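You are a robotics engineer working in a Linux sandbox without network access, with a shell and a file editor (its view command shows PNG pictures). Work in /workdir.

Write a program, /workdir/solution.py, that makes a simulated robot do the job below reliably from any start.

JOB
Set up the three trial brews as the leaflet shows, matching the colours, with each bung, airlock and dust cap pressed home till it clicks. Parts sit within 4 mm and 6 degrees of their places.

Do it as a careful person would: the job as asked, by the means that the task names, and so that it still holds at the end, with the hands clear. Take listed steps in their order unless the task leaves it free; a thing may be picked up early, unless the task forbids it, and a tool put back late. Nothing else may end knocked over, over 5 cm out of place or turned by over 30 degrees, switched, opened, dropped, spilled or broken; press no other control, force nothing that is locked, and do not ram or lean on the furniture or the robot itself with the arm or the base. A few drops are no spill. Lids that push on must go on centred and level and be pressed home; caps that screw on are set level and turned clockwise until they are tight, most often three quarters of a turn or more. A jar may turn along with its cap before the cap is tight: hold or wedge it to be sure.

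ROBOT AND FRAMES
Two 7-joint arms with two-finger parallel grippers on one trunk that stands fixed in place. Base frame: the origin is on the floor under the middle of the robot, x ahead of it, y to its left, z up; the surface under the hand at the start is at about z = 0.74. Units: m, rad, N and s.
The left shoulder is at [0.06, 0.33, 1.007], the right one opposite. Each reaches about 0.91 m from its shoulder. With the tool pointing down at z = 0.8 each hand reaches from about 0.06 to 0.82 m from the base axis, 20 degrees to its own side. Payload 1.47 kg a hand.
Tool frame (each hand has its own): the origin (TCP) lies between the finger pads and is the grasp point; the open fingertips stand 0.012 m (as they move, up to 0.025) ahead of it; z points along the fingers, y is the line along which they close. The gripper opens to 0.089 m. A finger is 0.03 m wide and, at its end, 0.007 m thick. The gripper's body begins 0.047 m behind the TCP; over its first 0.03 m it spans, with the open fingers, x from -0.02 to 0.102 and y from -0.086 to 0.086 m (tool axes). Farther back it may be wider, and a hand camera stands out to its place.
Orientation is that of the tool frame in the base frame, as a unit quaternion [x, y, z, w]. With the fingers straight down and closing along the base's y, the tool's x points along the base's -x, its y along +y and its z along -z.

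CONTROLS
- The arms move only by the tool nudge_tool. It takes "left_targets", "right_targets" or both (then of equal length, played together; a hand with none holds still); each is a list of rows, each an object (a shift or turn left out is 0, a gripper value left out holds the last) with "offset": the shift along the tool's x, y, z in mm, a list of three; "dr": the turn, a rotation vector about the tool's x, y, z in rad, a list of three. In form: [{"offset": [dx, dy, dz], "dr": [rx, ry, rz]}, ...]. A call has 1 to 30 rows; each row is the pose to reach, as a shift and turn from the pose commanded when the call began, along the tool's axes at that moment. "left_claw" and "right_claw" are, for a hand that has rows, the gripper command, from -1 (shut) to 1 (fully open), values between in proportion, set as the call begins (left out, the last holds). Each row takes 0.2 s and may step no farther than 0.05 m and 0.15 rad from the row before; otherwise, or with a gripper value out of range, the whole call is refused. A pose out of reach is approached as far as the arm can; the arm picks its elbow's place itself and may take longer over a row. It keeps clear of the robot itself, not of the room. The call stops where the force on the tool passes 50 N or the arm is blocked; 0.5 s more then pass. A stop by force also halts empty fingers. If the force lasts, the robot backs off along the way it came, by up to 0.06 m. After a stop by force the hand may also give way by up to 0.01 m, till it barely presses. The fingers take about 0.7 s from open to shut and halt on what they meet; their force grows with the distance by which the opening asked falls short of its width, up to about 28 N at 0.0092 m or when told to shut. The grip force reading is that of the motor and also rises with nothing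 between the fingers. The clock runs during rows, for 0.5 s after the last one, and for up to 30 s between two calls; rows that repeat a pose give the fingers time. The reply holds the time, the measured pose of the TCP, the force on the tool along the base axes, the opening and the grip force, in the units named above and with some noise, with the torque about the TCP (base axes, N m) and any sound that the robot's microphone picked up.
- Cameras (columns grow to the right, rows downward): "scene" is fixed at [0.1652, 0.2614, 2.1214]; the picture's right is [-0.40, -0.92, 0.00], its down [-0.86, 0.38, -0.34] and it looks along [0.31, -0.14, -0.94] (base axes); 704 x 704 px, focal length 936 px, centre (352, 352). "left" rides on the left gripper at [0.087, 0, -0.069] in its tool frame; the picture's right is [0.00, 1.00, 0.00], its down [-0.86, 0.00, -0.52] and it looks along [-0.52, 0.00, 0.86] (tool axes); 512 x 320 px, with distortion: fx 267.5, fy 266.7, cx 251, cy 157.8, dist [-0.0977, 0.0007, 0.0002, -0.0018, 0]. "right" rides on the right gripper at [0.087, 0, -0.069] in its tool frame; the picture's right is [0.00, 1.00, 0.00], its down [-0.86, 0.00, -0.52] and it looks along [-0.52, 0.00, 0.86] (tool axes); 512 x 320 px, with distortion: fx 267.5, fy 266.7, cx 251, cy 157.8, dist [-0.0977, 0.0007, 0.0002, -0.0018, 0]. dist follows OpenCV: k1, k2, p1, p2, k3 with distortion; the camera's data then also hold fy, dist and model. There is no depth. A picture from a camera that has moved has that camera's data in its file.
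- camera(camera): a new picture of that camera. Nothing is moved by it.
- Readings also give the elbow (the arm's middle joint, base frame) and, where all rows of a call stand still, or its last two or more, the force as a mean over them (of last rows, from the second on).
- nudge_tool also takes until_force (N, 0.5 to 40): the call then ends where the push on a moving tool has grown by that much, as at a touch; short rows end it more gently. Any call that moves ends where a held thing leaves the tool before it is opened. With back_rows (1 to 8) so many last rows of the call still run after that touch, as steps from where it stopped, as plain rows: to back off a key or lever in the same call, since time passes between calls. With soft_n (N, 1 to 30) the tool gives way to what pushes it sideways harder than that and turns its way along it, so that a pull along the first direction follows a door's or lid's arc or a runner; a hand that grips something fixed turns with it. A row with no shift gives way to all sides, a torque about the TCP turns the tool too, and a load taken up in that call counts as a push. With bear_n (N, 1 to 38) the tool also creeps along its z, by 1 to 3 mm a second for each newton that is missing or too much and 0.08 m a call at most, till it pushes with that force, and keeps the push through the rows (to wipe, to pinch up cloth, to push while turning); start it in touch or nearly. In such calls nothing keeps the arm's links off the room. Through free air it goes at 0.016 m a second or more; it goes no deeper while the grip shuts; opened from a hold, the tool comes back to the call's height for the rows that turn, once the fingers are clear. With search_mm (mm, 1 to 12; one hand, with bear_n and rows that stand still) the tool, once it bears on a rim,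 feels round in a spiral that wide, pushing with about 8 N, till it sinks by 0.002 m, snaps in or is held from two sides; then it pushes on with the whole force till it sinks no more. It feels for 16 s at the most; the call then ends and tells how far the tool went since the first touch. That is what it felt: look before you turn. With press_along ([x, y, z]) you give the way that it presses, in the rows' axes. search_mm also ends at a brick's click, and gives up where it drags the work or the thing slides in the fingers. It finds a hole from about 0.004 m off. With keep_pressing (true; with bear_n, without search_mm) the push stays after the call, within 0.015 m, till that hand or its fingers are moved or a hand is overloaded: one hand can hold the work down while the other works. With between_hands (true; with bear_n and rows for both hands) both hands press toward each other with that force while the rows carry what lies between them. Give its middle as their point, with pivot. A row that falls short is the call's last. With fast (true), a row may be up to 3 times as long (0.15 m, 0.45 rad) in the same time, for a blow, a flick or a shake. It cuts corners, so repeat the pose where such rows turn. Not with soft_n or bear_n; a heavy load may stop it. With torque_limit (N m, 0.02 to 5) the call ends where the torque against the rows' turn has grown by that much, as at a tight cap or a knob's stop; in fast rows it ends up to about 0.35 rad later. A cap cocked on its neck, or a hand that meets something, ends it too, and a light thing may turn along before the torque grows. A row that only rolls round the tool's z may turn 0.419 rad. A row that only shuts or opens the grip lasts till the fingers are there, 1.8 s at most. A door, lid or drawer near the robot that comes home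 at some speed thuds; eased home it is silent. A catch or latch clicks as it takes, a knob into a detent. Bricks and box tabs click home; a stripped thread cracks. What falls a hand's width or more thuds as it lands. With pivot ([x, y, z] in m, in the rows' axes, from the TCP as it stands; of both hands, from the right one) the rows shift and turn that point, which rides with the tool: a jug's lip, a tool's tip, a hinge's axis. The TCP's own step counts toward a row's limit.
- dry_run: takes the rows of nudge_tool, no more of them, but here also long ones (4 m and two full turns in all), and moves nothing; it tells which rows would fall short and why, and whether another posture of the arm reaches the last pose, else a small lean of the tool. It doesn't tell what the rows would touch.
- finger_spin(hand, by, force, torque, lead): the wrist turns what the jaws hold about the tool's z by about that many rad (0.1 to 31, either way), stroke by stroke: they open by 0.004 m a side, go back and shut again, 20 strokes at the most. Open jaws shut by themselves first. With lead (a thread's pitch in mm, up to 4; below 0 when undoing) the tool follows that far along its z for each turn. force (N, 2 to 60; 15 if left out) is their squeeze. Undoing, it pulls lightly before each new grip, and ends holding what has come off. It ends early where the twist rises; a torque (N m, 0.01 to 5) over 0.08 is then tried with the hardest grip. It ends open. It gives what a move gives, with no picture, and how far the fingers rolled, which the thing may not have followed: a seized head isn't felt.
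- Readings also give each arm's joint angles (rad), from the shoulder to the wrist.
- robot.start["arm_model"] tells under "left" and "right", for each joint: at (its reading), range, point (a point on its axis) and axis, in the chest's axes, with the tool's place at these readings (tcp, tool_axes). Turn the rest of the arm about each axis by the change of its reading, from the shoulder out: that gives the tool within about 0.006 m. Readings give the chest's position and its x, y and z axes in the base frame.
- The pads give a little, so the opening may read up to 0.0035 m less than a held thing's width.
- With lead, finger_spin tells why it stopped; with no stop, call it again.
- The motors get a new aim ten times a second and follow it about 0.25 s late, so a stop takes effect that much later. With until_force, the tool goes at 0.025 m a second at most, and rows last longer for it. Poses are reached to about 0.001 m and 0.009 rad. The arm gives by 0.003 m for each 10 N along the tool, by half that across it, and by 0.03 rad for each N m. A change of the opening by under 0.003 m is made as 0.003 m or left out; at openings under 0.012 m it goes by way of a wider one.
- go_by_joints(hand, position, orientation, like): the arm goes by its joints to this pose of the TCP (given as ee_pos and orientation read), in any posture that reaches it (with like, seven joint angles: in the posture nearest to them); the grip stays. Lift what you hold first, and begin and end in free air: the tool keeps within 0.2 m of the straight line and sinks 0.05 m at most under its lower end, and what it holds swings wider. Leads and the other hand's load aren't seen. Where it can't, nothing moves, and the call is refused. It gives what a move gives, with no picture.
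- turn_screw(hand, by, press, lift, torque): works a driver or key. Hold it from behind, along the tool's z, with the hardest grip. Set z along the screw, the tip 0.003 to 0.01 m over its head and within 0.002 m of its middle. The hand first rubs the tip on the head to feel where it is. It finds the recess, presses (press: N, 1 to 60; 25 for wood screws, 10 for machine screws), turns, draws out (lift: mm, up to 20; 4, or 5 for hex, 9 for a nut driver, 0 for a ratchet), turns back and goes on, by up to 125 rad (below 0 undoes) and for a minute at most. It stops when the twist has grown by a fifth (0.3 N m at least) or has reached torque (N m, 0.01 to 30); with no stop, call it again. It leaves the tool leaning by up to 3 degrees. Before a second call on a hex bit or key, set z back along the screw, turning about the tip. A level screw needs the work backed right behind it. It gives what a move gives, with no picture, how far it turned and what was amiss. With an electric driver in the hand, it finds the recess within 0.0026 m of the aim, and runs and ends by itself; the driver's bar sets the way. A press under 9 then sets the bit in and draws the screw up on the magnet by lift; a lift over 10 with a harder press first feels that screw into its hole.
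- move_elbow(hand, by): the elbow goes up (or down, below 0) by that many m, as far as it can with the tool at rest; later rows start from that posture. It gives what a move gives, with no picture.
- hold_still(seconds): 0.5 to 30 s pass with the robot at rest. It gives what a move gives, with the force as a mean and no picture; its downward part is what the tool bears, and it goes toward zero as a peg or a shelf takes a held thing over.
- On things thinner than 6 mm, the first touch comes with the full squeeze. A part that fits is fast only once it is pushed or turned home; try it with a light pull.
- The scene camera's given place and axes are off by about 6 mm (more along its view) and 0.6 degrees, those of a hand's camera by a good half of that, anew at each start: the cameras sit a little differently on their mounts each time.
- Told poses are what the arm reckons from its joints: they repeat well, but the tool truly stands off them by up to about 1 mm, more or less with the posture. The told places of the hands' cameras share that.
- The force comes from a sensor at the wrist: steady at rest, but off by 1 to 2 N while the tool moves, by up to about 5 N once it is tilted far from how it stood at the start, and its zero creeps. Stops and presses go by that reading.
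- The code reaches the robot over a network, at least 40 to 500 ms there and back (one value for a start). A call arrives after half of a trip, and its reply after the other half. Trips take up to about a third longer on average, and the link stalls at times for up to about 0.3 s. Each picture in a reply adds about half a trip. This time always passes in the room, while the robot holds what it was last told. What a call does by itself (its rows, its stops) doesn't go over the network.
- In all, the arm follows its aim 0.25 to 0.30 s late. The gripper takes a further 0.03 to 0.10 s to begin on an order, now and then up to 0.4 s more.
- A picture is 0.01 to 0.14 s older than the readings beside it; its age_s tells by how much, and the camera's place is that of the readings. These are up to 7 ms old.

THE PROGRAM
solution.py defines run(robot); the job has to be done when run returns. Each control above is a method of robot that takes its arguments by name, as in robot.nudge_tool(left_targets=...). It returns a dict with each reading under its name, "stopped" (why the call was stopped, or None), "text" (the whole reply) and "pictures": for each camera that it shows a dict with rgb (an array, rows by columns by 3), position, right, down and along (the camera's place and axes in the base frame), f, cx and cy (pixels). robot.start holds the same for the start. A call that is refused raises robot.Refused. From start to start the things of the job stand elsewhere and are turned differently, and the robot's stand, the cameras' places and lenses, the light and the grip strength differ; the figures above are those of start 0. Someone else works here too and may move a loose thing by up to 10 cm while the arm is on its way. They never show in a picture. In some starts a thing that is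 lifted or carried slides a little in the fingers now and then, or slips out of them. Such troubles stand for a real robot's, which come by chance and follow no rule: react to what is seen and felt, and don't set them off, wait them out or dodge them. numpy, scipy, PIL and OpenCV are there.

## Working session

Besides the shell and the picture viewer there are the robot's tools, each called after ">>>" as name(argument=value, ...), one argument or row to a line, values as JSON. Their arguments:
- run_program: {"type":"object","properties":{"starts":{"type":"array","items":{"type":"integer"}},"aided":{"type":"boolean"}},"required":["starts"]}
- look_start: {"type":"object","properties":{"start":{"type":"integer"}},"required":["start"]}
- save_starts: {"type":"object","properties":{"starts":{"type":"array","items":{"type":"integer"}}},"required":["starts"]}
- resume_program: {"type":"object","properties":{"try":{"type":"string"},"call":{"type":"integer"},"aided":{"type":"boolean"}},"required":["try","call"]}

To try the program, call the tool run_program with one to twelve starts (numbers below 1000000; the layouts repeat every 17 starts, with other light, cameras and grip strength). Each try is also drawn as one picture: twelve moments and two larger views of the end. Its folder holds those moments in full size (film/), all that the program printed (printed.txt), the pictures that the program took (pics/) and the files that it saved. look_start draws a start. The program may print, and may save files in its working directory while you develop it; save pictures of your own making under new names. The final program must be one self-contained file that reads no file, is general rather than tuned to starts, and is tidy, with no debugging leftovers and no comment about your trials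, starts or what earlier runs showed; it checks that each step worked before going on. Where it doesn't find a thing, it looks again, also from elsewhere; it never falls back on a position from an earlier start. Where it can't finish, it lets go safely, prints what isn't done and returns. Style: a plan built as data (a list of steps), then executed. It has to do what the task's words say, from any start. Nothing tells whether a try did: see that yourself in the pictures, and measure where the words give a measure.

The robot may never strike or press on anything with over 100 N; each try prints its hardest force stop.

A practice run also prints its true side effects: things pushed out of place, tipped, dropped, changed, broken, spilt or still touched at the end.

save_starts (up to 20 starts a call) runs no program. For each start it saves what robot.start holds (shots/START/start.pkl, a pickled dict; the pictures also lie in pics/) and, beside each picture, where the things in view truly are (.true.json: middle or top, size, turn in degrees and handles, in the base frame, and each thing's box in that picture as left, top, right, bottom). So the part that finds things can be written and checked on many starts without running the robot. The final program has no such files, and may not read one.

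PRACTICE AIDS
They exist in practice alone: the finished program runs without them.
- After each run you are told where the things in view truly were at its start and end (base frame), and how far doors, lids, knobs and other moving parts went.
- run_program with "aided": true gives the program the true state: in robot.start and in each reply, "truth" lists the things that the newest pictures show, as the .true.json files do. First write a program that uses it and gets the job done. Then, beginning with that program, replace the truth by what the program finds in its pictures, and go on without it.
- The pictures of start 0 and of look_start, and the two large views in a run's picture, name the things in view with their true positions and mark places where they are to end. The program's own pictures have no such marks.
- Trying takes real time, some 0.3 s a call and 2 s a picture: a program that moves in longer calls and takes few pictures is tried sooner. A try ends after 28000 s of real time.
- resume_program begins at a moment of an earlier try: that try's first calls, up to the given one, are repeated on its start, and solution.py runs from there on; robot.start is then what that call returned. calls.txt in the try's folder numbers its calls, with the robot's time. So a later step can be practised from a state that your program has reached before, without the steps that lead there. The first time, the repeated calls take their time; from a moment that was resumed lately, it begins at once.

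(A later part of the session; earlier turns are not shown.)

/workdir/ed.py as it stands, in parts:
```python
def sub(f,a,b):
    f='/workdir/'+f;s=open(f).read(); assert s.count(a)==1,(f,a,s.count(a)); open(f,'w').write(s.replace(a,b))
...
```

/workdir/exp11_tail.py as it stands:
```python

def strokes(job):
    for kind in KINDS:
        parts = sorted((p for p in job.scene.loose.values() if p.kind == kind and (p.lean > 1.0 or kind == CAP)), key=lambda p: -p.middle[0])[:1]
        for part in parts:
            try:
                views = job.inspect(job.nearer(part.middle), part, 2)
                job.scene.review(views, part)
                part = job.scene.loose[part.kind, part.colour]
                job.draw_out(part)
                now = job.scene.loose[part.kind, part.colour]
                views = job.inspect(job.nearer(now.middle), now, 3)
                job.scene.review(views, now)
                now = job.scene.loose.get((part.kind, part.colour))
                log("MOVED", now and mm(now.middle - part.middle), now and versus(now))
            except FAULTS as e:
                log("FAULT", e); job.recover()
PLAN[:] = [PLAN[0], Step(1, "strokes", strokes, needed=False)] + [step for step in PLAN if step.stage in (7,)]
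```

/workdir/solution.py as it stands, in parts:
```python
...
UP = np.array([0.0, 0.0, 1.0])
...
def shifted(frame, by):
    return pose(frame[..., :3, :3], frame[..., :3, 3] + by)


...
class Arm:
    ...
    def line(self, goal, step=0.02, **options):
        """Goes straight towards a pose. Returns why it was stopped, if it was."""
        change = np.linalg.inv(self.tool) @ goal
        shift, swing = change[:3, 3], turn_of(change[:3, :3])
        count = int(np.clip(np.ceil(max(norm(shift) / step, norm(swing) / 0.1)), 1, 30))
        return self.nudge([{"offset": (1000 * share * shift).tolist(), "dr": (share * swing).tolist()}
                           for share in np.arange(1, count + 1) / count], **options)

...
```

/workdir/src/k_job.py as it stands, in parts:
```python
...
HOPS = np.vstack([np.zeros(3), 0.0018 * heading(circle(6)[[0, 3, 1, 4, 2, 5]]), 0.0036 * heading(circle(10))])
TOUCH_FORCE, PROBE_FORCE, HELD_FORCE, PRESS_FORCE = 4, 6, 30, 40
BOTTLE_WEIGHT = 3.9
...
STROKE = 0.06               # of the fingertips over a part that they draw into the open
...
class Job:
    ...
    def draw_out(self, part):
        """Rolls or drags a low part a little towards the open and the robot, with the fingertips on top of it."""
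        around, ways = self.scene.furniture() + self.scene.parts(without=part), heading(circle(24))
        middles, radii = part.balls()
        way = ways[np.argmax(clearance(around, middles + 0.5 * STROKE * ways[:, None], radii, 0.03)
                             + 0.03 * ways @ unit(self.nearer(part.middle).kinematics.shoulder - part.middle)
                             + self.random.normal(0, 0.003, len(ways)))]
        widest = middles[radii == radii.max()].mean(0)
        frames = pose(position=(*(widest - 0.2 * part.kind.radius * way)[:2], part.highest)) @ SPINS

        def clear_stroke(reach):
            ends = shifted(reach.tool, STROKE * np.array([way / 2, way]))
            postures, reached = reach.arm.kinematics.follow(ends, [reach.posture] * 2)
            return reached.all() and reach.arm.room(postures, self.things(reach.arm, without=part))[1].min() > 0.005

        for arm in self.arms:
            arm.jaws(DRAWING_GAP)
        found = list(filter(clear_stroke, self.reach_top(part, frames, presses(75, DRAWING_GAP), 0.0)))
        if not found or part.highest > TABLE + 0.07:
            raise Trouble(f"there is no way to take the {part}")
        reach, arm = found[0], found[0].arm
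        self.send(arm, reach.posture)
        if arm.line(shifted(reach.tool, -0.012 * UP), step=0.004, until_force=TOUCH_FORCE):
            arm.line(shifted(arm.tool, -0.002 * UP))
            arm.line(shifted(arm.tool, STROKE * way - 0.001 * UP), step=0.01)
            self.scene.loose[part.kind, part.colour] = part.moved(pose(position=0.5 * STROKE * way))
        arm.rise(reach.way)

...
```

>>> run_program(
  starts=[15,3,9,12],
  aided=true,
)

```text
start 15: the program ran to its end; ended at 224 s after 164 calls; force stops 0; side effects: none; picture: runs/054_start15/film.png
truly, at the start (base frame, m): bottle holder middle [0.587, 0.041, 0.76], turned 173.0 degrees; trial bottle middle [0.6, 0.258, 0.817], turned -90.0 degrees; trial bottle middle [0.526, 0.181, 0.817], turned -25.0 degrees; trial bottle middle [0.477, 0.3, 0.817], turned 180.0 degrees; bored bung middle [0.467, -0.341, 0.764], turned 115.0 degrees; airlock middle [0.688, -0.102, 0.754], turned -93.0 degrees; dust cap middle [0.535, -0.314, 0.756], turned 79.0 degrees; bored bung middle [0.465, -0.194, 0.764], turned 21.0 degrees; airlock middle [0.459, -0.259, 0.765], turned 22.0 degrees; dust cap middle [0.488, -0.409, 0.754], turned -177.0 degrees; bored bung middle [0.555, -0.379, 0.764], turned 3.0 degrees; airlock middle [0.721, -0.401, 0.755], turned 178.0 degrees; dust cap middle [0.566, -0.247, 0.756], turned 36.0 degrees; bottle board middle [0.534, 0.267, 0.745], turned -116.0 degrees; airlock board middle [0.555, -0.298, 0.756], turned -94.0 degrees
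truly, at the end (base frame, m): bottle holder middle [0.587, 0.041, 0.76], turned 173.0 degrees; trial bottle middle [0.6, 0.258, 0.817], turned -90.0 degrees; trial bottle middle [0.526, 0.181, 0.817], turned -25.0 degrees; trial bottle middle [0.477, 0.3, 0.817], turned 180.0 degrees; bored bung middle [0.467, -0.341, 0.764], turned 115.0 degrees; airlock middle [0.688, -0.102, 0.754], turned -93.0 degrees; dust cap middle [0.535, -0.314, 0.756], turned 79.0 degrees; bored bung middle [0.465, -0.194, 0.764], turned 21.0 degrees; airlock middle [0.456, -0.257, 0.764], turned 155.0 degrees; dust cap middle [0.488, -0.409, 0.754], turned -177.0 degrees; bored bung middle [0.555, -0.379, 0.764], turned 3.0 degrees; airlock middle [0.705, -0.407, 0.754], turned 0.0 degrees; dust cap middle [0.538, -0.247, 0.768], turned 91.0 degrees

start 3: the program ran to its end; ended at 292 s after 197 calls; force stops 0; side effects: none; picture: runs/054_start3/film.png
truly, at the start (base frame, m): bottle holder middle [0.674, -0.069, 0.76], turned -96.0 degrees; trial bottle middle [0.7, 0.326, 0.817], turned 81.0 degrees; trial bottle middle [0.69, 0.09, 0.801], turned 174.0 degrees; trial bottle middle [0.625, 0.239, 0.817], turned -14.0 degrees; bored bung middle [0.591, -0.447, 0.755], turned -98.0 degrees; airlock middle [0.899, -0.271, 0.754], turned -179.0 degrees; dust cap middle [0.709, -0.345, 0.756], turned -136.0 degrees; bored bung middle [0.62, -0.292, 0.764], turned 134.0 degrees; airlock middle [0.803, -0.36, 0.788], turned -90.0 degrees; dust cap middle [0.73, -0.416, 0.756], turned -24.0 degrees; bored bung middle [0.664, -0.403, 0.764], turned -85.0 degrees; airlock middle [0.769, -0.498, 0.758], turned -32.0 degrees; dust cap middle [0.733, -0.267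, 0.756], turned -113.0 degrees
truly, at the end (base frame, m): bottle holder middle [0.674, -0.069, 0.76], turned -96.0 degrees; trial bottle middle [0.7, 0.326, 0.817], turned 81.0 degrees; trial bottle middle [0.69, 0.09, 0.801], turned 174.0 degrees; trial bottle middle [0.625, 0.239, 0.817], turned -14.0 degrees; bored bung middle [0.561, -0.45, 0.754], turned -32.0 degrees; airlock middle [0.883, -0.273, 0.755], turned 1.0 degrees; dust cap middle [0.709, -0.345, 0.756], turned -136.0 degrees; bored bung middle [0.62, -0.292, 0.764], turned 134.0 degrees; airlock middle [0.803, -0.36, 0.788], turned -90.0 degrees; dust cap middle [0.73, -0.416, 0.756], turned -24.0 degrees; bored bung middle [0.664, -0.403, 0.764], turned -85.0 degrees; airlock middle [0.769, -0.498, 0.758], turned -32.0 degrees; dust cap middle [0.731, -0.268, 0.756], turned -113.0 degrees

start 9: the program ran to its end; ended at 217 s after 159 calls; force stops 0; side effects: none; picture: runs/054_start9/film.png
truly, at the start (base frame, m): bottle holder middle [0.65, -0.061, 0.76], turned -159.0 degrees; trial bottle middle [0.72, 0.212, 0.817], turned 35.0 degrees; trial bottle middle [0.582, 0.129, 0.817], turned 17.0 degrees; trial bottle middle [0.628, 0.291, 0.817], turned 166.0 degrees; bored bung middle [0.613, -0.347, 0.764], turned 51.0 degrees; airlock middle [0.819, -0.268, 0.755], turned 1.0 degrees; dust cap middle [0.672, -0.36, 0.756], turned -90.0 degrees; bored bung middle [0.574, -0.274, 0.764], turned -157.0 degrees; airlock middle [0.609, -0.45, 0.765], turned -4.0 degrees; dust cap middle [0.673, -0.449, 0.756], turned -110.0 degrees; bored bung middle [0.557, -0.409, 0.754], turned 91.0 degrees; airlock middle [0.816, -0.429, 0.755], turned -1.0 degrees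; dust cap middle [0.654, -0.258, 0.756], turned -76.0 degrees; bottle board middle [0.681, 0.196, 0.745], turned -107.0 degrees; airlock board middle [0.677, -0.36, 0.756], turned -90.0 degrees
truly, at the end (base frame, m): bottle holder middle [0.65, -0.061, 0.76], turned -159.0 degrees; trial bottle middle [0.72, 0.212, 0.817], turned 35.0 degrees; trial bottle middle [0.582, 0.129, 0.817], turned 17.0 degrees; trial bottle middle [0.628, 0.291, 0.817], turned 166.0 degrees; bored bung middle [0.668, -0.296, 0.765], turned 135.0 degrees; airlock middle [0.819, -0.268, 0.755], turned 1.0 degrees; dust cap middle [0.672, -0.36, 0.756], turned -90.0 degrees; bored bung middle [0.574, -0.274, 0.764], turned -157.0 degrees; airlock middle [0.605, -0.449, 0.764], turned 169.0 degrees; dust cap middle [0.673, -0.45, 0.756], turned -114.0 degrees; bored bung middle [0.557, -0.409, 0.754], turned 91.0 degrees; airlock middle [0.816, -0.429, 0.755], turned -1.0 degrees; dust cap middle [0.654, -0.258, 0.756], turned -76.0 degrees

start 12: the program ran to its end; ended at 284 s after 214 calls; force stops 1, the hardest at 50 N; side effects: none; picture: runs/054_start12/film.png
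truly, at the start (base frame, m): bottle holder middle [0.434, 0.002, 0.76], turned -161.0 degrees; trial bottle middle [0.611, 0.381, 0.817], turned -14.0 degrees; trial bottle middle [0.488, 0.244, 0.817], turned 25.0 degrees; trial bottle middle [0.353, 0.414, 0.769], turned -90.0 degrees; bored bung middle [0.476, -0.395, 0.755], turned 18.0 degrees; airlock middle [0.68, -0.027, 0.755], turned 89.0 degrees; dust cap middle [0.597, -0.265, 0.756], turned -168.0 degrees; bored bung middle [0.473, -0.168, 0.764], turned -137.0 degrees; airlock middle [0.495, -0.315, 0.765], turned 14.0 degrees; dust cap middle [0.573, -0.332, 0.756], turned -90.0 degrees; bored bung middle [0.477, -0.261, 0.764], turned -108.0 degrees; airlock middle [0.651, -0.368, 0.787], turned -130.0 degrees; dust cap middle [0.573, -0.188, 0.756], turned -90.0 degrees; airlock board middle [0.578, -0.26, 0.756], turned -90.0 degrees; trial brew leaflet middle [0.827, -0.249, 0.873], turned -92.0 degrees; bottle board middle [0.568, 0.34, 0.745], turned -90.0 degrees
truly, at the end (base frame, m): bottle holder middle [0.434, 0.002, 0.76], turned -161.0 degrees; trial bottle middle [0.611, 0.381, 0.817], turned -14.0 degrees; trial bottle middle [0.488, 0.244, 0.817], turned 25.0 degrees; trial bottle middle [0.353, 0.405, 0.769], turned -90.0 degrees; bored bung middle [0.449, -0.403, 0.755], turned -163.0 degrees; airlock middle [0.684, -0.034, 0.755], turned 84.0 degrees; dust cap middle [0.596, -0.265, 0.756], turned -168.0 degrees; bored bung middle [0.473, -0.168, 0.764], turned -137.0 degrees; airlock middle [0.494, -0.311, 0.764], turned 118.0 degrees; dust cap middle [0.573, -0.332, 0.756], turned -90.0 degrees; bored bung middle [0.477, -0.261, 0.764], turned -108.0 degrees; airlock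 middle [0.683, -0.453, 0.755], turned -159.0 degrees; dust cap middle [0.573, -0.188, 0.756], turned -90.0 degrees
```

```bash
cd /workdir; for s in 15 3 9 12; do echo == $s; grep -v "solve\|survey" runs/054_start$s/log.txt | cut -c1-190; done; grep -n "force\b\|stopped" runs/054_start12/calls.log | grep -v until_force | head
```

```text
== 15
 105   146 draw_out blue airlock at [0.72, -0.399, 0.755] lean 91.7 az -92 | ERR [-0.7, 1.7, 0.3] tilt 90
 107   150  = reach_top ['r fam(0.0,) c0.3(h0.0) lean0 az0 op4', 'r fam(0.262,) c1.0(h0.8) lean15 az-60 op4', 'r fam(0.524,) c1.6(h1.3) lean30 az-45 op4']
 131   182 MOVED [-14.5, -6.2, 0.4] blue airlock at [0.706, -0.406, 0.756] lean 90.0 az -90 | ERR [0.8, 1.5, 1.7] tilt 90
 138   189 draw_out blue dust cap at [0.566, -0.247, 0.756] lean 0.0 az 0 | ERR [0.2, -0.1, 0.5] tilt 0
 140   191  = reach_top ['r fam(0.0,) c0.1(h0.0) lean0 az0 op4', 'r fam(0.262,) c1.0(h0.8) lean15 az45 op4', 'l fam(0.524,) c1.6(h1.3) lean30 az-45 op4']
 159   217 MOVED [-28.8, 2.1, 12.8] blue dust cap at [0.537, -0.245, 0.769] lean 89.5 az 180 | ERR [-0.6, 2.0, 1.3] tilt 90
 164   224 END cpu 49 MB 289
== 3
  95   146 draw_out red bung at [0.589, -0.448, 0.754] lean 86.0 az 171 | ERR [-1.9, -0.8, -1.5] tilt 90
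  97   150  = reach_top ['r fam(0.0,) c0.0(h0.0) lean0 az0 op4', 'r fam(0.262,) c0.9(h0.8) lean15 az-15 op4', 'r fam(0.524,) c1.7(h1.3) lean30 az-75 op4']
 115   176 MOVED [-28.9, -3.1, 0.5] red bung at [0.56, -0.451, 0.754] lean 180.0 az 0 | ERR [-0.8, -1.0, 0.0] tilt 180
 130   196 draw_out red airlock at [0.899, -0.273, 0.754] lean 89.9 az 91 | ERR [0.2, -1.9, -0.2] tilt 90
 132   199  = reach_top ['r fam(0.785,) c2.9(h1.9) lean45 az-15 op4', 'r fam(1.047,) c3.8(h2.4) lean60 az-30 op4']
 159   237 MOVED [-16.3, -1.4, 0.2] red airlock at [0.883, -0.274, 0.754] lean 90.8 az 91 | ERR [-0.1, -1.4, -1.0] tilt 90
 171   253 draw_out blue dust cap at [0.733, -0.268, 0.756] lean 0.0 az 0 | ERR [-0.1, -1.5, 0.5] tilt 0
 173   256  = reach_top ['r fam(0.0,) c0.1(h0.0) lean0 az0 op4', 'r fam(0.262,) c0.9(h0.8) lean15 az0 op4', 'r fam(0.524,) c1.6(h1.3) lean30 az45 op4']
 177   266  ! stopped in row 5 (right hand): the held thing left the tool; the commanded pose is now the measured one 
 193   285 MOVED [-3.1, 0.1, 0.0] blue dust cap at [0.73, -0.268, 0.756] lean 0.0 az 0 | ERR [-1.2, -0.3, 0.5] tilt 0
 197   292 END cpu 44 MB 288
== 9
  97   137 draw_out blue bung at [0.554, -0.411, 0.76] lean 40.1 az 61 | ERR [-2.9, -1.6, 5.9] tilt 0
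  99   141  = reach_top ['r fam(0.0,) c0.0(h0.0) lean0 az0 op4', 'r fam(0.262,) c0.9(h0.8) lean15 az-30 op4', 'r fam(0.524,) c1.7(h1.3) lean30 az-45 op4']
 115   163 MOVED [1.2, 2.6, -5.9] blue bung at [0.555, -0.408, 0.754] lean 0.0 az 0 | ERR [-1.7, 1.0, 0.0] tilt 0
 125   175 draw_out red airlock at [0.818, -0.266, 0.756] lean 91.7 az -89 | ERR [-0.8, 2.2, 0.8] tilt 91
 127   177  = reach_top ['r fam(0.524,) c1.4(h1.3) lean30 az30 op4', 'r fam(0.785,) c2.1(h1.9) lean45 az45 op4', 'r fam(0.262,) c2.9(h0.8) lean15 az30 op4']
 127   177  TROUBLE in draw_out : there is no way to take the red airlock
 127   177 FAULT there is no way to take the red airlock
 127   177 recover 
 134   183 draw_out yellow dust cap at [0.672, -0.448, 0.756] lean 0.0 az 0 | ERR [-0.7, 1.1, 0.5] tilt 0
 136   185  = reach_top ['r fam(0.0,) c0.1(h0.0) lean0 az0 op4', 'r fam(0.262,) c0.9(h0.8) lean15 az15 op4', 'r fam(0.524,) c1.6(h1.3) lean30 az30 op4']
 155   211 MOVED [-0.8, -0.0, 0.0] yellow dust cap at [0.671, -0.448, 0.756] lean 0.0 az 0 | ERR [-1.5, 2.1, 0.5] tilt 0
 159   217 END cpu 46 MB 289
== 12
 100   140 draw_out blue bottle at [0.353, 0.415, 0.769] lean 90.1 az -180 | ERR [-0.3, 0.7, 0.3] tilt 90
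 102   144  = reach_top ['l fam(0.0,) c0.5(h0.0) lean0 az0 op4', 'l fam(0.262,) c1.4(h0.8) lean15 az-105 op4', 'l fam(0.524,) c1.7(h1.3) lean30 az120 op4']
 107   154  ! stopped in row 7 (left hand): the force on the tool passed its limit at 50 N (the readings are from after the stop); the commanded pose is now the measured one 
 122   170 MOVED [0.1, -7.8, -0.5] blue bottle at [0.353, 0.407, 0.769] lean 89.8 az -179 | ERR [-0.2, 1.9, -0.2] tilt 90
 134   183 draw_out red bung at [0.478, -0.394, 0.757] lean 90.0 az -73 | ERR [1.6, 1.0, 2.4] tilt 90
 136   185  = reach_top ['r fam(0.0,) c0.0(h0.0) lean0 az0 op4', 'r fam(0.262,) c1.0(h0.8) lean15 az-45 op4', 'r fam(0.524,) c1.7(h1.3) lean30 az-90 op4']
 152   206 MOVED [-26.0, -8.3, -0.7] red bung at [0.452, -0.402, 0.757] lean 90.3 az -73 | ERR [2.5, 0.6, 1.7] tilt 90
 163   218 draw_out red airlock at [0.681, -0.026, 0.758] lean 90.2 az -1 | ERR [0.7, 0.8, 2.6] tilt 90
 165   220  = reach_top ['r fam(0.262,) c0.9(h0.8) lean15 az15 op4', 'l fam(0.262,) c1.0(h0.8) lean15 az-30 op4', 'r fam(0.0,) c1.2(h0.0) lean0 az0 op4']
 183   243 MOVED [4.2, -6.5, -0.8] red airlock at [0.685, -0.033, 0.757] lean 89.7 az -6 | ERR [0.9, 1.4, 1.8] tilt 90
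 190   252 draw_out red dust cap at [0.6, -0.265, 0.756] lean 0.0 az 0 | ERR [2.7, -0.4, 0.5] tilt 0
 192   254  = reach_top ['r fam(0.0,) c0.1(h0.0) lean0 az0 op4', 'r fam(0.262,) c1.0(h0.8) lean15 az75 op4', 'r fam(0.524,) c1.6(h1.3) lean30 az90 op4']
 196   264  ! stopped in row 3 (right hand): the held thing left the tool; the commanded pose is now the measured one 
 211   279 MOVED [-1.7, 0.5, 0.0] red dust cap at [0.598, -0.265, 0.756] lean 0.0 az 0 | ERR [2.0, 0.1, 0.5] tilt 0
 214   284 END cpu 49 MB 275
83:107 154.5 nudge_tool left 7 [-51.9, -30.1, 1.1] {} -> [0.3386, 0.3948, 0.8223] F[-1.2, -0.4, 2.1] M[0.01, 0.0, 0.02] gap 0.0039 stopped in row 7 (left hand): the force on the tool passed its limit at 50 N (the readings are from after the stop); the commanded pose is now the measured one 
142:196 263.5 nudge_tool right 7 [-15.3, -58.0, 1.0] {} -> [0.5849, -0.2656, 0.7894] F[1.6, -0.2, 1.1] M[-0.01, 0.06, 0.0] gap 0.0039 stopped in row 3 (right hand): the held thing left the tool; the commanded pose is now the measured one 
```

```bash
cd /workdir; sed -n 76,86p runs/054_start12/calls.log | cut -c1-260; sed -n 136,143p runs/054_start12/calls.log | cut -c1-260; grep -n "def line" -A32 src/h_arm.py; grep -n "def presses" -A16 src/*.py; grep -n "def fingertip" -A8 src/*.py; diff <(sed -n '/def draw_out/,/def urgent/p' src_052/k_job.py) <(sed -n '/def draw_out/,/def urgent/p' src/k_job.py)
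```

```text
98 138.8 go_by_joints left   {} -> [0.3027, 0.4588, 0.9109] F[0.0, -0.4, 0.5] M[0.07, 0.01, 0.02] gap 0.0889  
101 141.7 nudge_tool left 1 [0, 0, 0] {'left_claw': -0.9101123595505618} -> [0.303, 0.4588, 0.9111] F[0.0, -0.2, 0.6] M[0.05, 0.01, 0.02] gap 0.0031  
102 143.9 nudge_tool right 1 [0, 0, 0] {'right_claw': -0.9101123595505618} -> [0.2807, -0.3301, 1.127] F[0.8, -0.1, -0.6] M[0.01, 0.11, -0.01] gap 0.0039  
103 145.2 go_by_joints left   {} -> [0.3347, 0.4454, 0.9022] F[-0.1, -0.1, 0.5] M[0.01, -0.02, 0.01] gap 0.0031  
104 146.4 go_by_joints left   {} -> [0.3784, 0.417, 0.8976] F[-0.2, -0.1, 0.3] M[0.02, -0.03, 0.01] gap 0.0031  
105 151.2 nudge_tool left 22 [0.5, -0.5, 86.5] {'until_force': 4} -> [0.3779, 0.4185, 0.822] F[-0.8, 0.1, 1.8] M[-0.02, -0.07, 0.01] gap 0.0023 stopped in row 21 (left hand): the force on the tool changed by as much as was asked; the commanded pose now lies on
106 152.6 nudge_tool left 1 [0.0, -0.0, 2.0] {} -> [0.3782, 0.4186, 0.8216] F[-1.5, -0.4, 4.2] M[-0.03, -0.06, -0.01] gap 0.0  
107 154.5 nudge_tool left 7 [-51.9, -30.1, 1.1] {} -> [0.3386, 0.3948, 0.8223] F[-1.2, -0.4, 2.1] M[0.01, 0.0, 0.02] gap 0.0039 stopped in row 7 (left hand): the force on the tool passed its limit at 50 N (the readings are from after the stop); the commanded p
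108 155.7 nudge_tool left 3 [0.3, 0.0, -75.0] {} -> [0.3394, 0.395, 0.8974] F[0.1, 0.1, -0.1] M[-0.02, 0.01, 0.0] gap 0.0039  
109 157.1 go_by_joints left   {} -> [0.3348, 0.4505, 0.9131] F[-0.3, 0.1, 0.4] M[0.01, -0.04, 0.01] gap 0.0039  
112 159.7 go_by_joints left   {} -> [0.3351, 0.4138, 0.9089] F[-0.4, -0.1, 0.1] M[0.02, -0.05, 0.0] gap 0.0039  
188 250.8 go_by_joints right   {} -> [0.6596, -0.3168, 0.8439] F[0.4, -0.1, -0.1] M[0.01, 0.05, -0.01] gap 0.0039  
191 253.2 nudge_tool left 1 [0, 0, 0] {'left_claw': -0.9101123595505618} -> [0.2805, 0.3301, 1.1266] F[0.0, 0.2, -0.1] M[-0.03, 0.0, 0.01] gap 0.0039  
192 254.0 nudge_tool right 1 [0, 0, 0] {'right_claw': -0.9101123595505618} -> [0.6596, -0.3169, 0.8438] F[0.3, -0.3, -0.2] M[0.04, 0.04, -0.01] gap 0.0039  
193 256.0 go_by_joints right   {} -> [0.6042, -0.2658, 0.863] F[0.5, 0.1, -0.3] M[-0.02, 0.06, 0.0] gap 0.0039  
194 260.6 nudge_tool right 22 [0.5, -1.1, 87.3] {'until_force': 4} -> [0.6032, -0.2649, 0.7893] F[0.5, -0.1, -0.1] M[0.0, 0.07, 0.0] gap 0.0039 stopped in row 20 (right hand): the force on the tool changed by as much as was asked; the commanded pose now lies o
195 262.0 nudge_tool right 1 [-0.0, -0.0, 2.0] {} -> [0.6034, -0.2654, 0.7888] F[-0.8, -0.5, 5.5] M[-0.12, 0.12, -0.01] gap 0.0  
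196 263.5 nudge_tool right 7 [-15.3, -58.0, 1.0] {} -> [0.5849, -0.2656, 0.7894] F[1.6, -0.2, 1.1] M[-0.01, 0.06, 0.0] gap 0.0039 stopped in row 3 (right hand): the held thing left the tool; the commanded pose is now the measured one 
197 264.7 nudge_tool right 3 [0.6, 0.2, -75.0] {} -> [0.585, -0.2653, 0.8639] F[0.2, 0.2, -0.3] M[-0.05, 0.01, -0.02] gap 0.0039  
82:    def line(self, goal, step=0.02, **options):
83-        """Goes straight towards a pose. Returns why it was stopped, if it was."""
84-        change = np.linalg.inv(self.tool) @ goal
85-        shift, swing = change[:3, 3], turn_of(change[:3, :3])
86-        count = int(np.clip(np.ceil(max(norm(shift) / step, norm(swing) / 0.1)), 1, 30))
87-        return self.nudge([{"offset": (1000 * share * shift).tolist(), "dr": (share * swing).tolist()}
88-                           for share in np.arange(1, count + 1) / count], **options)
89-
90-    def move(self, goal, within=0.001, step=0.02):
91-        """Goes straight to a pose through free air."""
92-        for _ in range(3):
93-            stopped = self.line(goal, step)
94-            if stopped:
95-                raise Trouble(f"the hand was stopped ({stopped})")
96-            if norm(self.tool[:3, 3] - goal[:3, 3]) < within:
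97-                return
98-
99-    def rise(self, by):
100-        self.move(shifted(self.tool, by), within=0.01, step=0.03)
101-
102-    def view(self):
103-        """The latest picture."""
104-        return View(self.camera, self.picture, self.tool, self.gap)
105-
106-    def look(self):
107-        self.call("hold_still", seconds=0.5)
108-        self.call("camera", camera=self.hand)
109-        self.picture = self.readings["pictures"][self.hand]
110-        view = self.view()
111-        view.paint()
112-        return view
113-
114-    def links(self, postures):
src/j_plan.py:66:def presses(degrees, gap):
src/j_plan.py-67-    """Tool poses with the fingertips on top of the origin, at leans up to some degrees."""
src/j_plan.py-68-    leans = np.radians(np.arange(0, degrees + 1, 15))
src/j_plan.py-69-    return [Hold(pose(axes, -axes @ (-0.016 * (lean > 0), 0, fingertip(gap))), gap,
src/j_plan.py-70-                 FOR_ALL, 2 * lean + 0.3 * (lean > 0), (lean,)) for lean, axes in zip(leans, leaning(0.0, leans))]
src/j_plan.py-71-
src/j_plan.py-72-
src/j_plan.py-73-def rate(arm, tools, ways, costs, groups, width, opening, things, floor, close):
src/j_plan.py-74-    """Adds to the costs of tool poses, and gives the postures at the start of their ways.
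src/j_plan.py-75-
src/j_plan.py-76-    The hand keeps well clear of the things, and just clear of the floor and what is close to it on purpose.
src/j_plan.py-77-    Costs turn infinite where a pose can't be reached, or where its group has better ones."""
src/j_plan.py-78-    postures = np.zeros((len(tools), 7))
src/j_plan.py-79-
src/j_plan.py-80-    def judge(test, kept=len(tools)):
src/j_plan.py-81-        order = np.lexsort((costs, groups))
src/j_plan.py-82-        costs[order[np.arange(len(order)) - np.searchsorted(groups[order], groups[order]) >= kept]] = np.inf
src/d_view.py:58:def fingertip(gap):
src/d_view.py-59-    """How far the fingertips stand ahead of the TCP at an opening."""
src/d_view.py-60-    return np.sqrt(0.055 ** 2 - (gap / 2 - 0.009) ** 2) - 0.0299
src/d_view.py-61-
src/d_view.py-62-
src/d_view.py-63-def finger_boxes(gap):
src/d_view.py-64-    """Both fingers as boxes (low corner, high corner) in the tool frame: ends, shanks and links."""
src/d_view.py-65-    tip, face = fingertip(gap), gap / 2
src/d_view.py-66-    one = [((-0.016, face, tip - 0.007), (0.016, face + 0.007, tip)),
--
src/j_plan.py:109:def fingertips(tools, gap):
src/j_plan.py-110-    return apply(tools, grid([0], (-gap / 2, gap / 2), [fingertip(gap)]))
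src/j_plan.py-111-
src/j_plan.py-112-
src/j_plan.py-113-def reaches(arm, frames, options, things, floor, close, openings=OPENINGS, shunned=()):
src/j_plan.py-114-    """The best way to reach each of some holds on a part that may be at any of some frames, the best first.
src/j_plan.py-115-
src/j_plan.py-116-    The fingertips keep off the shunned places if they can."""
src/j_plan.py-117-    best = {}
6,7c6,9
<                              + 0.03 * ways @ unit(self.nearer(part.middle).kinematics.shoulder - part.middle))]
<         frames = pose(position=(*(part.middle - 0.3 * part.kind.radius * way)[:2], part.highest)) @ SPINS
---
>                              + 0.03 * ways @ unit(self.nearer(part.middle).kinematics.shoulder - part.middle)
>                              + self.random.normal(0, 0.003, len(ways)))]
>         widest = middles[radii == radii.max()].mean(0)
>         frames = pose(position=(*(widest - 0.2 * part.kind.radius * way)[:2], part.highest)) @ SPINS
15,16c17,18
<             arm.jaws(PRESSING_GAP)
<         found = list(filter(clear_stroke, self.reach_top(part, frames, presses(75), 0.0)))
---
>             arm.jaws(DRAWING_GAP)
>         found = list(filter(clear_stroke, self.reach_top(part, frames, presses(75, DRAWING_GAP), 0.0)))
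21c23
<         if arm.line(shifted(reach.tool, -0.008 * UP), step=0.004, until_force=TOUCH_FORCE):
---
>         if arm.line(shifted(reach.tool, -0.012 * UP), step=0.004, until_force=TOUCH_FORCE):
```

View /workdir/runs/054_start12/film.png

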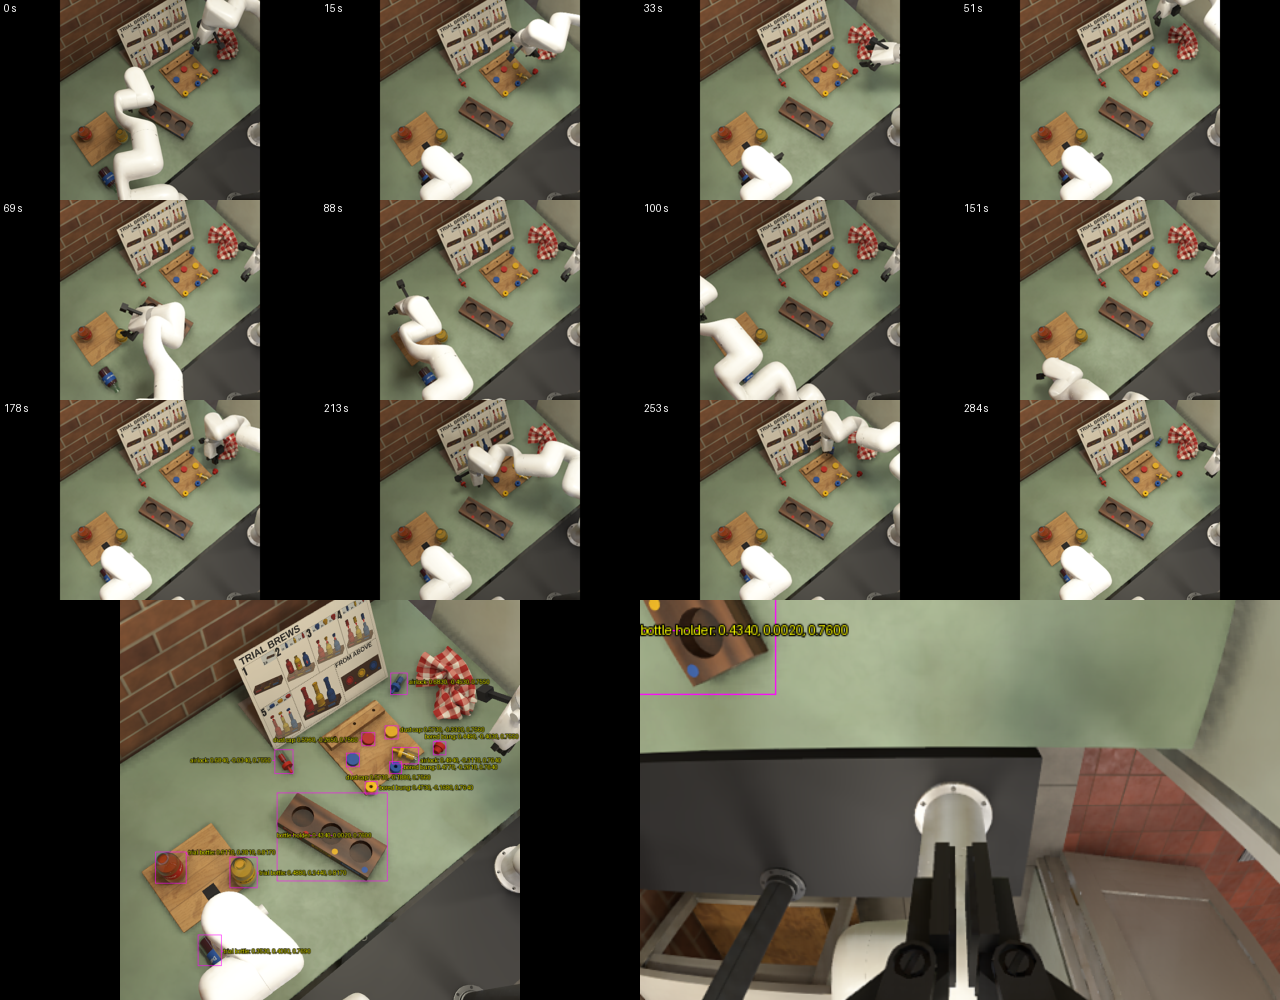

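```bash
cd /workdir; cat ed.py; python3 - <<'EOF'
from ed import *
sub('src/k_job.py', """                             + self.random.normal(0, 0.003, len(ways)))]""", """                             - 0.015 * np.abs(ways @ part.axis) + self.random.normal(0, 0.003, len(ways)))]""")
sub('src/k_job.py', """arm.line(shifted(arm.tool, STROKE * way - 0.001 * UP), step=0.01)""", """arm.line(shifted(arm.tool, STROKE * way - 0.001 * UP), step=0.005, until_force=STROKE_FORCE)""")
sub('src/k_job.py', """TOUCH_FORCE, PROBE_FORCE, HELD_FORCE, PRESS_FORCE = 4, 6, 30, 40""", """TOUCH_FORCE, PROBE_FORCE, STROKE_FORCE, HELD_FORCE, PRESS_FORCE = 4, 6, 12, 30, 40""")
EOF
grep -n "STROKE_FORCE\|0.015 \* np.abs" src/k_job.py; sed -i 's/for kind in KINDS:/for kind in KINDS[:3]:/' exp11_tail.py; python3 build.py dev; cat exp11_tail.py >> solution.py
```

```text
def sub(f,a,b):
    f='/workdir/'+f;s=open(f).read(); assert s.count(a)==1,(f,a,s.count(a)); open(f,'w').write(s.replace(a,b))
def cut(f,a,b,new):
    "replace from the start of a up to the start of b"
    f='/workdir/'+f;s=open(f).read(); assert s.count(a)==1,(f,a); i=s.index(a);j=s.index(b,i+1) if b else len(s); open(f,'w').write(s[:i]+new+s[j:])
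7:TOUCH_FORCE, PROBE_FORCE, STROKE_FORCE, HELD_FORCE, PRESS_FORCE = 4, 6, 12, 30, 40
273:                             - 0.015 * np.abs(ways @ part.axis) + self.random.normal(0, 0.003, len(ways)))]
291:            arm.line(shifted(arm.tool, STROKE * way - 0.001 * UP), step=0.005, until_force=STROKE_FORCE)
2395 lines
```

>>> run_program(
  starts=[12,5111],
  aided=true,
)

```text
start 12: the program ran to its end; ended at 252 s after 188 calls; force stops 0; side effects: none; picture: runs/055_start12/film.png
truly, at the start (base frame, m): bottle holder middle [0.434, 0.002, 0.76], turned -161.0 degrees; trial bottle middle [0.611, 0.381, 0.817], turned -14.0 degrees; trial bottle middle [0.488, 0.244, 0.817], turned 25.0 degrees; trial bottle middle [0.353, 0.414, 0.769], turned -90.0 degrees; bored bung middle [0.476, -0.395, 0.755], turned 18.0 degrees; airlock middle [0.68, -0.027, 0.755], turned 89.0 degrees; dust cap middle [0.597, -0.265, 0.756], turned -168.0 degrees; bored bung middle [0.473, -0.168, 0.764], turned -137.0 degrees; airlock middle [0.495, -0.315, 0.765], turned 14.0 degrees; dust cap middle [0.573, -0.332, 0.756], turned -90.0 degrees; bored bung middle [0.477, -0.261, 0.764], turned -108.0 degrees; airlock middle [0.651, -0.368, 0.787], turned -130.0 degrees; dust cap middle [0.573, -0.188, 0.756], turned -90.0 degrees; airlock board middle [0.578, -0.26, 0.756], turned -90.0 degrees; trial brew leaflet middle [0.827, -0.249, 0.873], turned -92.0 degrees; bottle board middle [0.568, 0.34, 0.745], turned -90.0 degrees
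truly, at the end (base frame, m): bottle holder middle [0.434, 0.002, 0.76], turned -161.0 degrees; trial bottle middle [0.611, 0.381, 0.817], turned -14.0 degrees; trial bottle middle [0.488, 0.244, 0.817], turned 25.0 degrees; trial bottle middle [0.353, 0.414, 0.769], turned -90.0 degrees; bored bung middle [0.449, -0.403, 0.755], turned -165.0 degrees; airlock middle [0.674, -0.042, 0.755], turned 85.0 degrees; dust cap middle [0.597, -0.265, 0.756], turned -168.0 degrees; bored bung middle [0.473, -0.168, 0.764], turned -137.0 degrees; airlock middle [0.495, -0.315, 0.765], turned 14.0 degrees; dust cap middle [0.573, -0.332, 0.756], turned -90.0 degrees; bored bung middle [0.477, -0.261, 0.764], turned -108.0 degrees; airlock middle [0.651, -0.368, 0.787], turned -130.0 degrees; dust cap middle [0.573, -0.188, 0.756], turned -90.0 degrees

start 5111: the program ran to its end; ended at 233 s after 151 calls; force stops 0; side effects: none; picture: runs/055_start5111/film.png
truly, at the start (base frame, m): bottle holder middle [0.591, -0.053, 0.76], turned 177.0 degrees; trial bottle middle [0.591, 0.197, 0.817], turned -82.0 degrees; trial bottle middle [0.646, 0.023, 0.797], turned 154.0 degrees; trial bottle middle [0.5, 0.201, 0.817], turned 142.0 degrees; bored bung middle [0.476, -0.464, 0.764], turned -101.0 degrees; airlock middle [0.557, -0.312, 0.765], turned 82.0 degrees; dust cap middle [0.484, -0.349, 0.756], turned -79.0 degrees; bored bung middle [0.42, -0.518, 0.754], turned 124.0 degrees; airlock middle [0.616, -0.498, 0.765], turned -153.0 degrees; dust cap middle [0.56, -0.511, 0.756], turned 54.0 degrees; bored bung middle [0.603, -0.427, 0.764], turned 117.0 degrees; airlock middle [0.71, -0.527, 0.755], turned -36.0 degrees; dust cap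 middle [0.535, -0.422, 0.756], turned -122.0 degrees; bottle board middle [0.542, 0.19, 0.745], turned -82.0 degrees; airlock board middle [0.578, -0.41, 0.756], turned -90.0 degrees; gingham napkin middle [0.576, -0.718, 0.761], its own corners [[0.541, -0.667, 0.74], [0.487, -0.739, 0.74], [0.686, -0.816, 0.74], [0.647, -0.649, 0.74]], 32% lying open
truly, at the end (base frame, m): bottle holder middle [0.591, -0.053, 0.76], turned 177.0 degrees; trial bottle middle [0.591, 0.197, 0.817], turned -82.0 degrees; trial bottle middle [0.646, 0.023, 0.797], turned 154.0 degrees; trial bottle middle [0.5, 0.201, 0.817], turned 142.0 degrees; bored bung middle [0.476, -0.464, 0.764], turned -101.0 degrees; airlock middle [0.557, -0.312, 0.765], turned 82.0 degrees; dust cap middle [0.484, -0.349, 0.756], turned -79.0 degrees; bored bung middle [0.391, -0.499, 0.754], turned 10.0 degrees; airlock middle [0.616, -0.498, 0.765], turned -153.0 degrees; dust cap middle [0.56, -0.511, 0.756], turned 54.0 degrees; bored bung middle [0.603, -0.427, 0.764], turned 117.0 degrees; airlock middle [0.71, -0.527, 0.755], turned -36.0 degrees; dust cap middle [0.535, -0.422, 0.756], turned -122.0 degrees
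```

```bash
cd /workdir; for s in 12 5111; do echo == $s; grep -v "solve\|survey" runs/055_start$s/log.txt | cut -c1-190; done; grep -n -B3 -A1 "'until_force': 12" runs/055_start12/calls.log | cut -c1-280 | head -20
```

```text
== 12
 100   139 draw_out blue bottle at [0.353, 0.415, 0.769] lean 89.9 az -180 | ERR [-0.3, 0.9, -0.2] tilt 90
 102   142  = reach_top ['l fam(0.0,) c0.5(h0.0) lean0 az0 op4', 'l fam(0.262,) c1.4(h0.8) lean15 az-105 op4', 'l fam(0.524,) c1.7(h1.3) lean30 az120 op4']
 122   167 MOVED [-0.1, 0.9, -0.3] blue bottle at [0.353, 0.416, 0.768] lean 89.6 az -180 | ERR [-0.4, 1.8, -0.6] tilt 90
 134   180 draw_out red bung at [0.478, -0.394, 0.757] lean 89.9 az -73 | ERR [1.7, 0.9, 2.1] tilt 90
 136   182  = reach_top ['r fam(0.0,) c0.0(h0.0) lean0 az0 op4', 'r fam(0.262,) c1.0(h0.8) lean15 az-45 op4', 'r fam(0.524,) c1.7(h1.3) lean30 az-90 op4']
 152   206 MOVED [-26.2, -7.5, -0.3] red bung at [0.451, -0.402, 0.757] lean 90.0 az -74 | ERR [2.5, 1.4, 1.8] tilt 90
 163   219 draw_out red airlock at [0.681, -0.026, 0.757] lean 90.1 az -2 | ERR [0.7, 0.7, 2.2] tilt 90
 165   221  = reach_top ['r fam(0.262,) c0.9(h0.8) lean15 az15 op4', 'l fam(0.262,) c1.0(h0.8) lean15 az-30 op4', 'r fam(0.0,) c1.2(h0.0) lean0 az0 op4']
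 183   245 MOVED [-6.2, -14.7, -0.2] red airlock at [0.675, -0.041, 0.757] lean 89.6 az -4 | ERR [0.6, 1.0, 2.0] tilt 90
 188   252 END cpu 42 MB 287
== 5111
  93   147 draw_out yellow bottle at [0.646, 0.023, 0.796] lean 60.6 az -84 | ERR [0.5, -0.2, -1.2] tilt 61
  95   151  = reach_top ['l fam(0.0,) c0.1(h0.0) lean0 az0 op4', 'l fam(0.262,) c0.9(h0.8) lean15 az-45 op4', 'r fam(0.262,) c1.0(h0.8) lean15 az30 op4']
  95   151  TROUBLE in draw_out : there is no way to take the yellow bottle
  95   151 FAULT there is no way to take the yellow bottle
  95   151 recover 
 108   169 draw_out yellow bung at [0.418, -0.519, 0.754] lean 180.0 az 0 | ERR [-1.5, -0.7, 0.0] tilt 180
 110   172  = reach_top ['r fam(0.0,) c0.0(h0.0) lean0 az0 op4', 'r fam(0.262,) c1.0(h0.8) lean15 az-75 op4', 'r fam(0.524,) c1.7(h1.3) lean30 az-135 op4']
 132   206 MOVED [-28.7, 19.0, -0.3] yellow bung at [0.39, -0.5, 0.754] lean 67.2 az -28 | ERR [-1.2, -0.8, -0.3] tilt 67
 145   224 draw_out blue airlock at [0.709, -0.528, 0.755] lean 90.1 az -126 | ERR [-1.0, -0.6, -0.3] tilt 90
 147   226  = reach_top ['r fam(0.0,) c0.2(h0.0) lean0 az0 op4', 'r fam(0.262,) c0.9(h0.8) lean15 az-15 op4', 'r fam(0.524,) c1.6(h1.3) lean30 az15 op4']
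 147   226  TROUBLE in draw_out : there is no way to take the blue airlock
 147   226 FAULT there is no way to take the blue airlock
 147   226 recover 
 151   233 END cpu 38 MB 278
80-104 144.4 go_by_joints left   {} -> [0.3786, 0.4176, 0.8975] F[-0.3, 0.1, 0.3] M[-0.02, -0.06, 0.01] gap 0.0031  
81-105 149.2 nudge_tool left 22 [0.2, -0.7, 87.0] {'until_force': 4} -> [0.3776, 0.4182, 0.8223] F[-0.4, -0.3, 1.6] M[0.03, -0.05, 0.01] gap 0.0027 stopped in row 21 (left hand): the force on the tool changed by as much as was asked; the commanded pose now lies on the row's line,
82-106 150.6 nudge_tool left 1 [0.0, -0.0, 2.0] {} -> [0.3781, 0.4184, 0.8219] F[-1.8, -0.4, 6.0] M[-0.03, 0.03, 0.0] gap 0.0  
83:107 152.3 nudge_tool left 13 [-51.9, -30.1, 1.1] {'until_force': 12} -> [0.3692, 0.4131, 0.8224] F[-0.3, 0.3, 0.3] M[-0.03, -0.04, 0.01] gap 0.0039 stopped in row 3 (left hand): the held thing left the tool; the commanded pose is now the measured one 
84-108 153.5 nudge_tool left 3 [0.3, 0.0, -75.0] {} -> [0.3698, 0.4132, 0.8974] F[0.0, 0.2, 0.1] M[-0.03, -0.01, 0.0] gap 0.0039  
--
103-137 183.3 go_by_joints right   {} -> [0.4822, -0.3995, 0.8717] F[0.4, 0.2, -0.1] M[-0.03, 0.04, 0.0] gap 0.0039  
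104-138 188.2 nudge_tool right 22 [0.7, -0.2, 87.0] {'until_force': 4} -> [0.4838, -0.4002, 0.7952] F[-0.3, 0.2, 2.0] M[0.0, 0.13, 0.0] gap 0.0039 stopped in row 22 (right hand): the force on the tool changed by as much as was asked; the commanded pose now lies on the row's line,
105-139 189.0 nudge_tool right 1 [-0.0, 0.0, 2.0] {} -> [0.4837, -0.4002, 0.7949] F[-0.4, 0.3, 3.5] M[-0.04, 0.15, 0.0] gap 0.0039  
106:140 192.2 nudge_tool right 13 [-42.2, 42.6, 0.8] {'until_force': 12} -> [0.4247, -0.4154, 0.791] F[0.6, 0.0, -0.3] M[-0.01, 0.09, 0.0] gap 0.0039  
107-141 193.4 nudge_tool right 3 [0.1, -0.3, -75.0] {} -> [0.425, -0.4157, 0.867] F[0.7, 0.0, -0.4] M[0.0, 0.08, -0.01] gap 0.0039  
--
122-166 222.4 go_by_joints right   {} -> [0.7015, -0.022, 0.875] F[0.5, -0.1, -0.4] M[0.03, 0.06, 0.0] gap 0.0039  
123-167 227.3 nudge_tool right 22 [-22.2, 0.2, 84.0] {'until_force': 4} -> [0.702, -0.0218, 0.7993] F[0.9, -0.1, 0.6] M[0.01, 0.1, 0.01] gap 0.0039 stopped in row 22 (right hand): the force on the tool changed by as much as was asked; the commanded pose now lies on the row's line
124-168 228.1 nudge_tool right 1 [-0.5, 0.0, 1.9] {} -> [0.702, -0.0218, 0.7991] F[-0.2, -0.6, 2.5] M[0.0, 0.14, 0.01] gap 0.0039  
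125:169 231.3 nudge_tool right 13 [-50.5, 29.8, -12.5] {'until_force': 12} -> [0.6593, -0.0651, 0.7965] F[0.4, 0.1, -0.2] M[-0.02, 0.06, -0.01] gap 0.0039  
126-170 232.7 nudge_tool right 3 [19.7, -0.1, -72.4] {} -> [0.6593, -0.064, 0.8717] F[0.4, 0.0, 0.0] M[-0.01, 0.07, 0.0] gap 0.0039  
```

```bash
cd /workdir; grep -n "PRESSING_GAP\|DRAWING_GAP" src/*.py; grep -n "radius" src/b_kinds.py | head; grep -n -B4 -A2 "nudge_tool.* 6 \[\|nudge_tool.* 7 \[" runs/036_start5111/calls.log | cut -c1-220 | head -40
```

```text
src/j_plan.py:8:PRESSING_GAP, DRAWING_GAP = 0.022, 0.004
src/k_job.py:283:            arm.jaws(DRAWING_GAP)
src/k_job.py:284:        found = list(filter(clear_stroke, self.reach_top(part, frames, presses(75, DRAWING_GAP), 0.0)))
src/k_job.py:442:        reach = self.reach_top(self.scene.brew(colour), pose(position=seat.top) @ SPINS, presses(45, PRESSING_GAP), 0.0)[0]
src/k_job.py:446:            arm.jaws(PRESSING_GAP)
2:# The things of the job. Round parts are stacks of cylinders (from, to, radius) above their foot.
16:    rims: tuple = ()        # circles (height, radius) that show as edges
28:    def radius(self):
29:        return max(radius for _, _, radius in self.solid)
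33:        """The radius of a ball round it."""
34:        return np.hypot(self.height / 2, self.radius)
76:        return getattr(lower, name) + tuple((*(end + rise for end in ends), radius)
77:                                            for *ends, radius in getattr(upper, name))
90:    for low, high, radius in cylinders:
91:        beyond, beside = np.abs(along - (low + high) / 2) - (high - low) / 2, across - radius
87-153 458.6 go_by_joints left   {} -> [0.8768, 0.1629, 0.9257] F[0.9, 0.7, -0.8] M[-0.02, -0.04, -0.06] gap 0.0221  
88-154 459.9 go_by_joints left   {} -> [0.9149, 0.157, 0.8985] F[1.1, 0.7, -1.2] M[-0.02, -0.09, -0.05] gap 0.0221  
89-155 465.4 nudge_tool left 21 [-72.0, 0.0, 42.0] {'until_force': 4} -> [0.9164, 0.1575, 0.8197] F[0.9, 0.4, -0.7] M[-0.01, -0.04, -0.03] gap 0.0221 stopped in row 21 (left hand): the force on the tool changed by as muc
90-156 466.7 nudge_tool left 1 [-1.7, 0.0, 1.0] {} -> [0.9162, 0.1578, 0.8197] F[1.1, 1.4, 2.1] M[0.05, -0.05, -0.04] gap 0.0221  
91:157 468.9 nudge_tool left 7 [-26.9, -29.9, -44.5] {} -> [0.8576, 0.1727, 0.8167] F[1.1, -0.7, 0.7] M[-0.04, -0.03, -0.03] gap 0.0221  
92-158 470.4 nudge_tool left 3 [65.0, 0.0, -37.5] {} -> [0.858, 0.1734, 0.8921] F[1.2, 0.6, -0.7] M[-0.03, -0.02, -0.03] gap 0.0221  
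93-159 473.8 go_by_joints left   {} -> [0.7501, 0.1958, 0.8464] F[0.4, 0.9, -0.4] M[-0.07, 0.02, -0.05] gap 0.0221  
--
97-169 487.2 go_by_joints left   {} -> [0.8329, 0.1571, 0.8452] F[1.4, 0.5, -0.6] M[-0.04, 0.14, -0.01] gap 0.0737  
98-170 488.4 nudge_tool left 1 [-0.0, -0.8, 10.0] {} -> [0.8391, 0.1587, 0.8376] F[1.4, 0.1, -0.5] M[-0.01, 0.15, 0.02] gap 0.0737  
99-171 489.4 nudge_tool left 1 [0.3, 0.9, 0.2] {} -> [0.8382, 0.1582, 0.8369] F[1.4, -0.1, -0.5] M[0.03, 0.14, 0.04] gap 0.0737  
100-174 492.4 nudge_tool left 1 [0.2, 0.1, 0.0] {} -> [0.8384, 0.1585, 0.837] F[1.3, 0.5, -0.5] M[-0.06, 0.13, -0.01] gap 0.0737  
101:175 495.9 nudge_tool left 7 [0.5, -0.1, 65.1] {'until_force': 4} -> [0.8707, 0.1634, 0.7811] F[1.2, -0.1, -0.4] M[0.02, 0.11, 0.03] gap 0.0737  
102-176 498.2 nudge_tool left 1 [0, 0, 0] {'left_claw': -1.0} -> [0.8705, 0.1636, 0.7803] F[1.5, 0.0, -0.6] M[-0.01, 0.11, 0.0] gap 0.0576  
103-177 499.8 nudge_tool left 3 [0.2, -37.7, -64.8] {} -> [0.8704, 0.1642, 0.8551] F[1.4, -0.3, -3.7] M[0.03, 0.22, 0.05] gap 0.0576  
```

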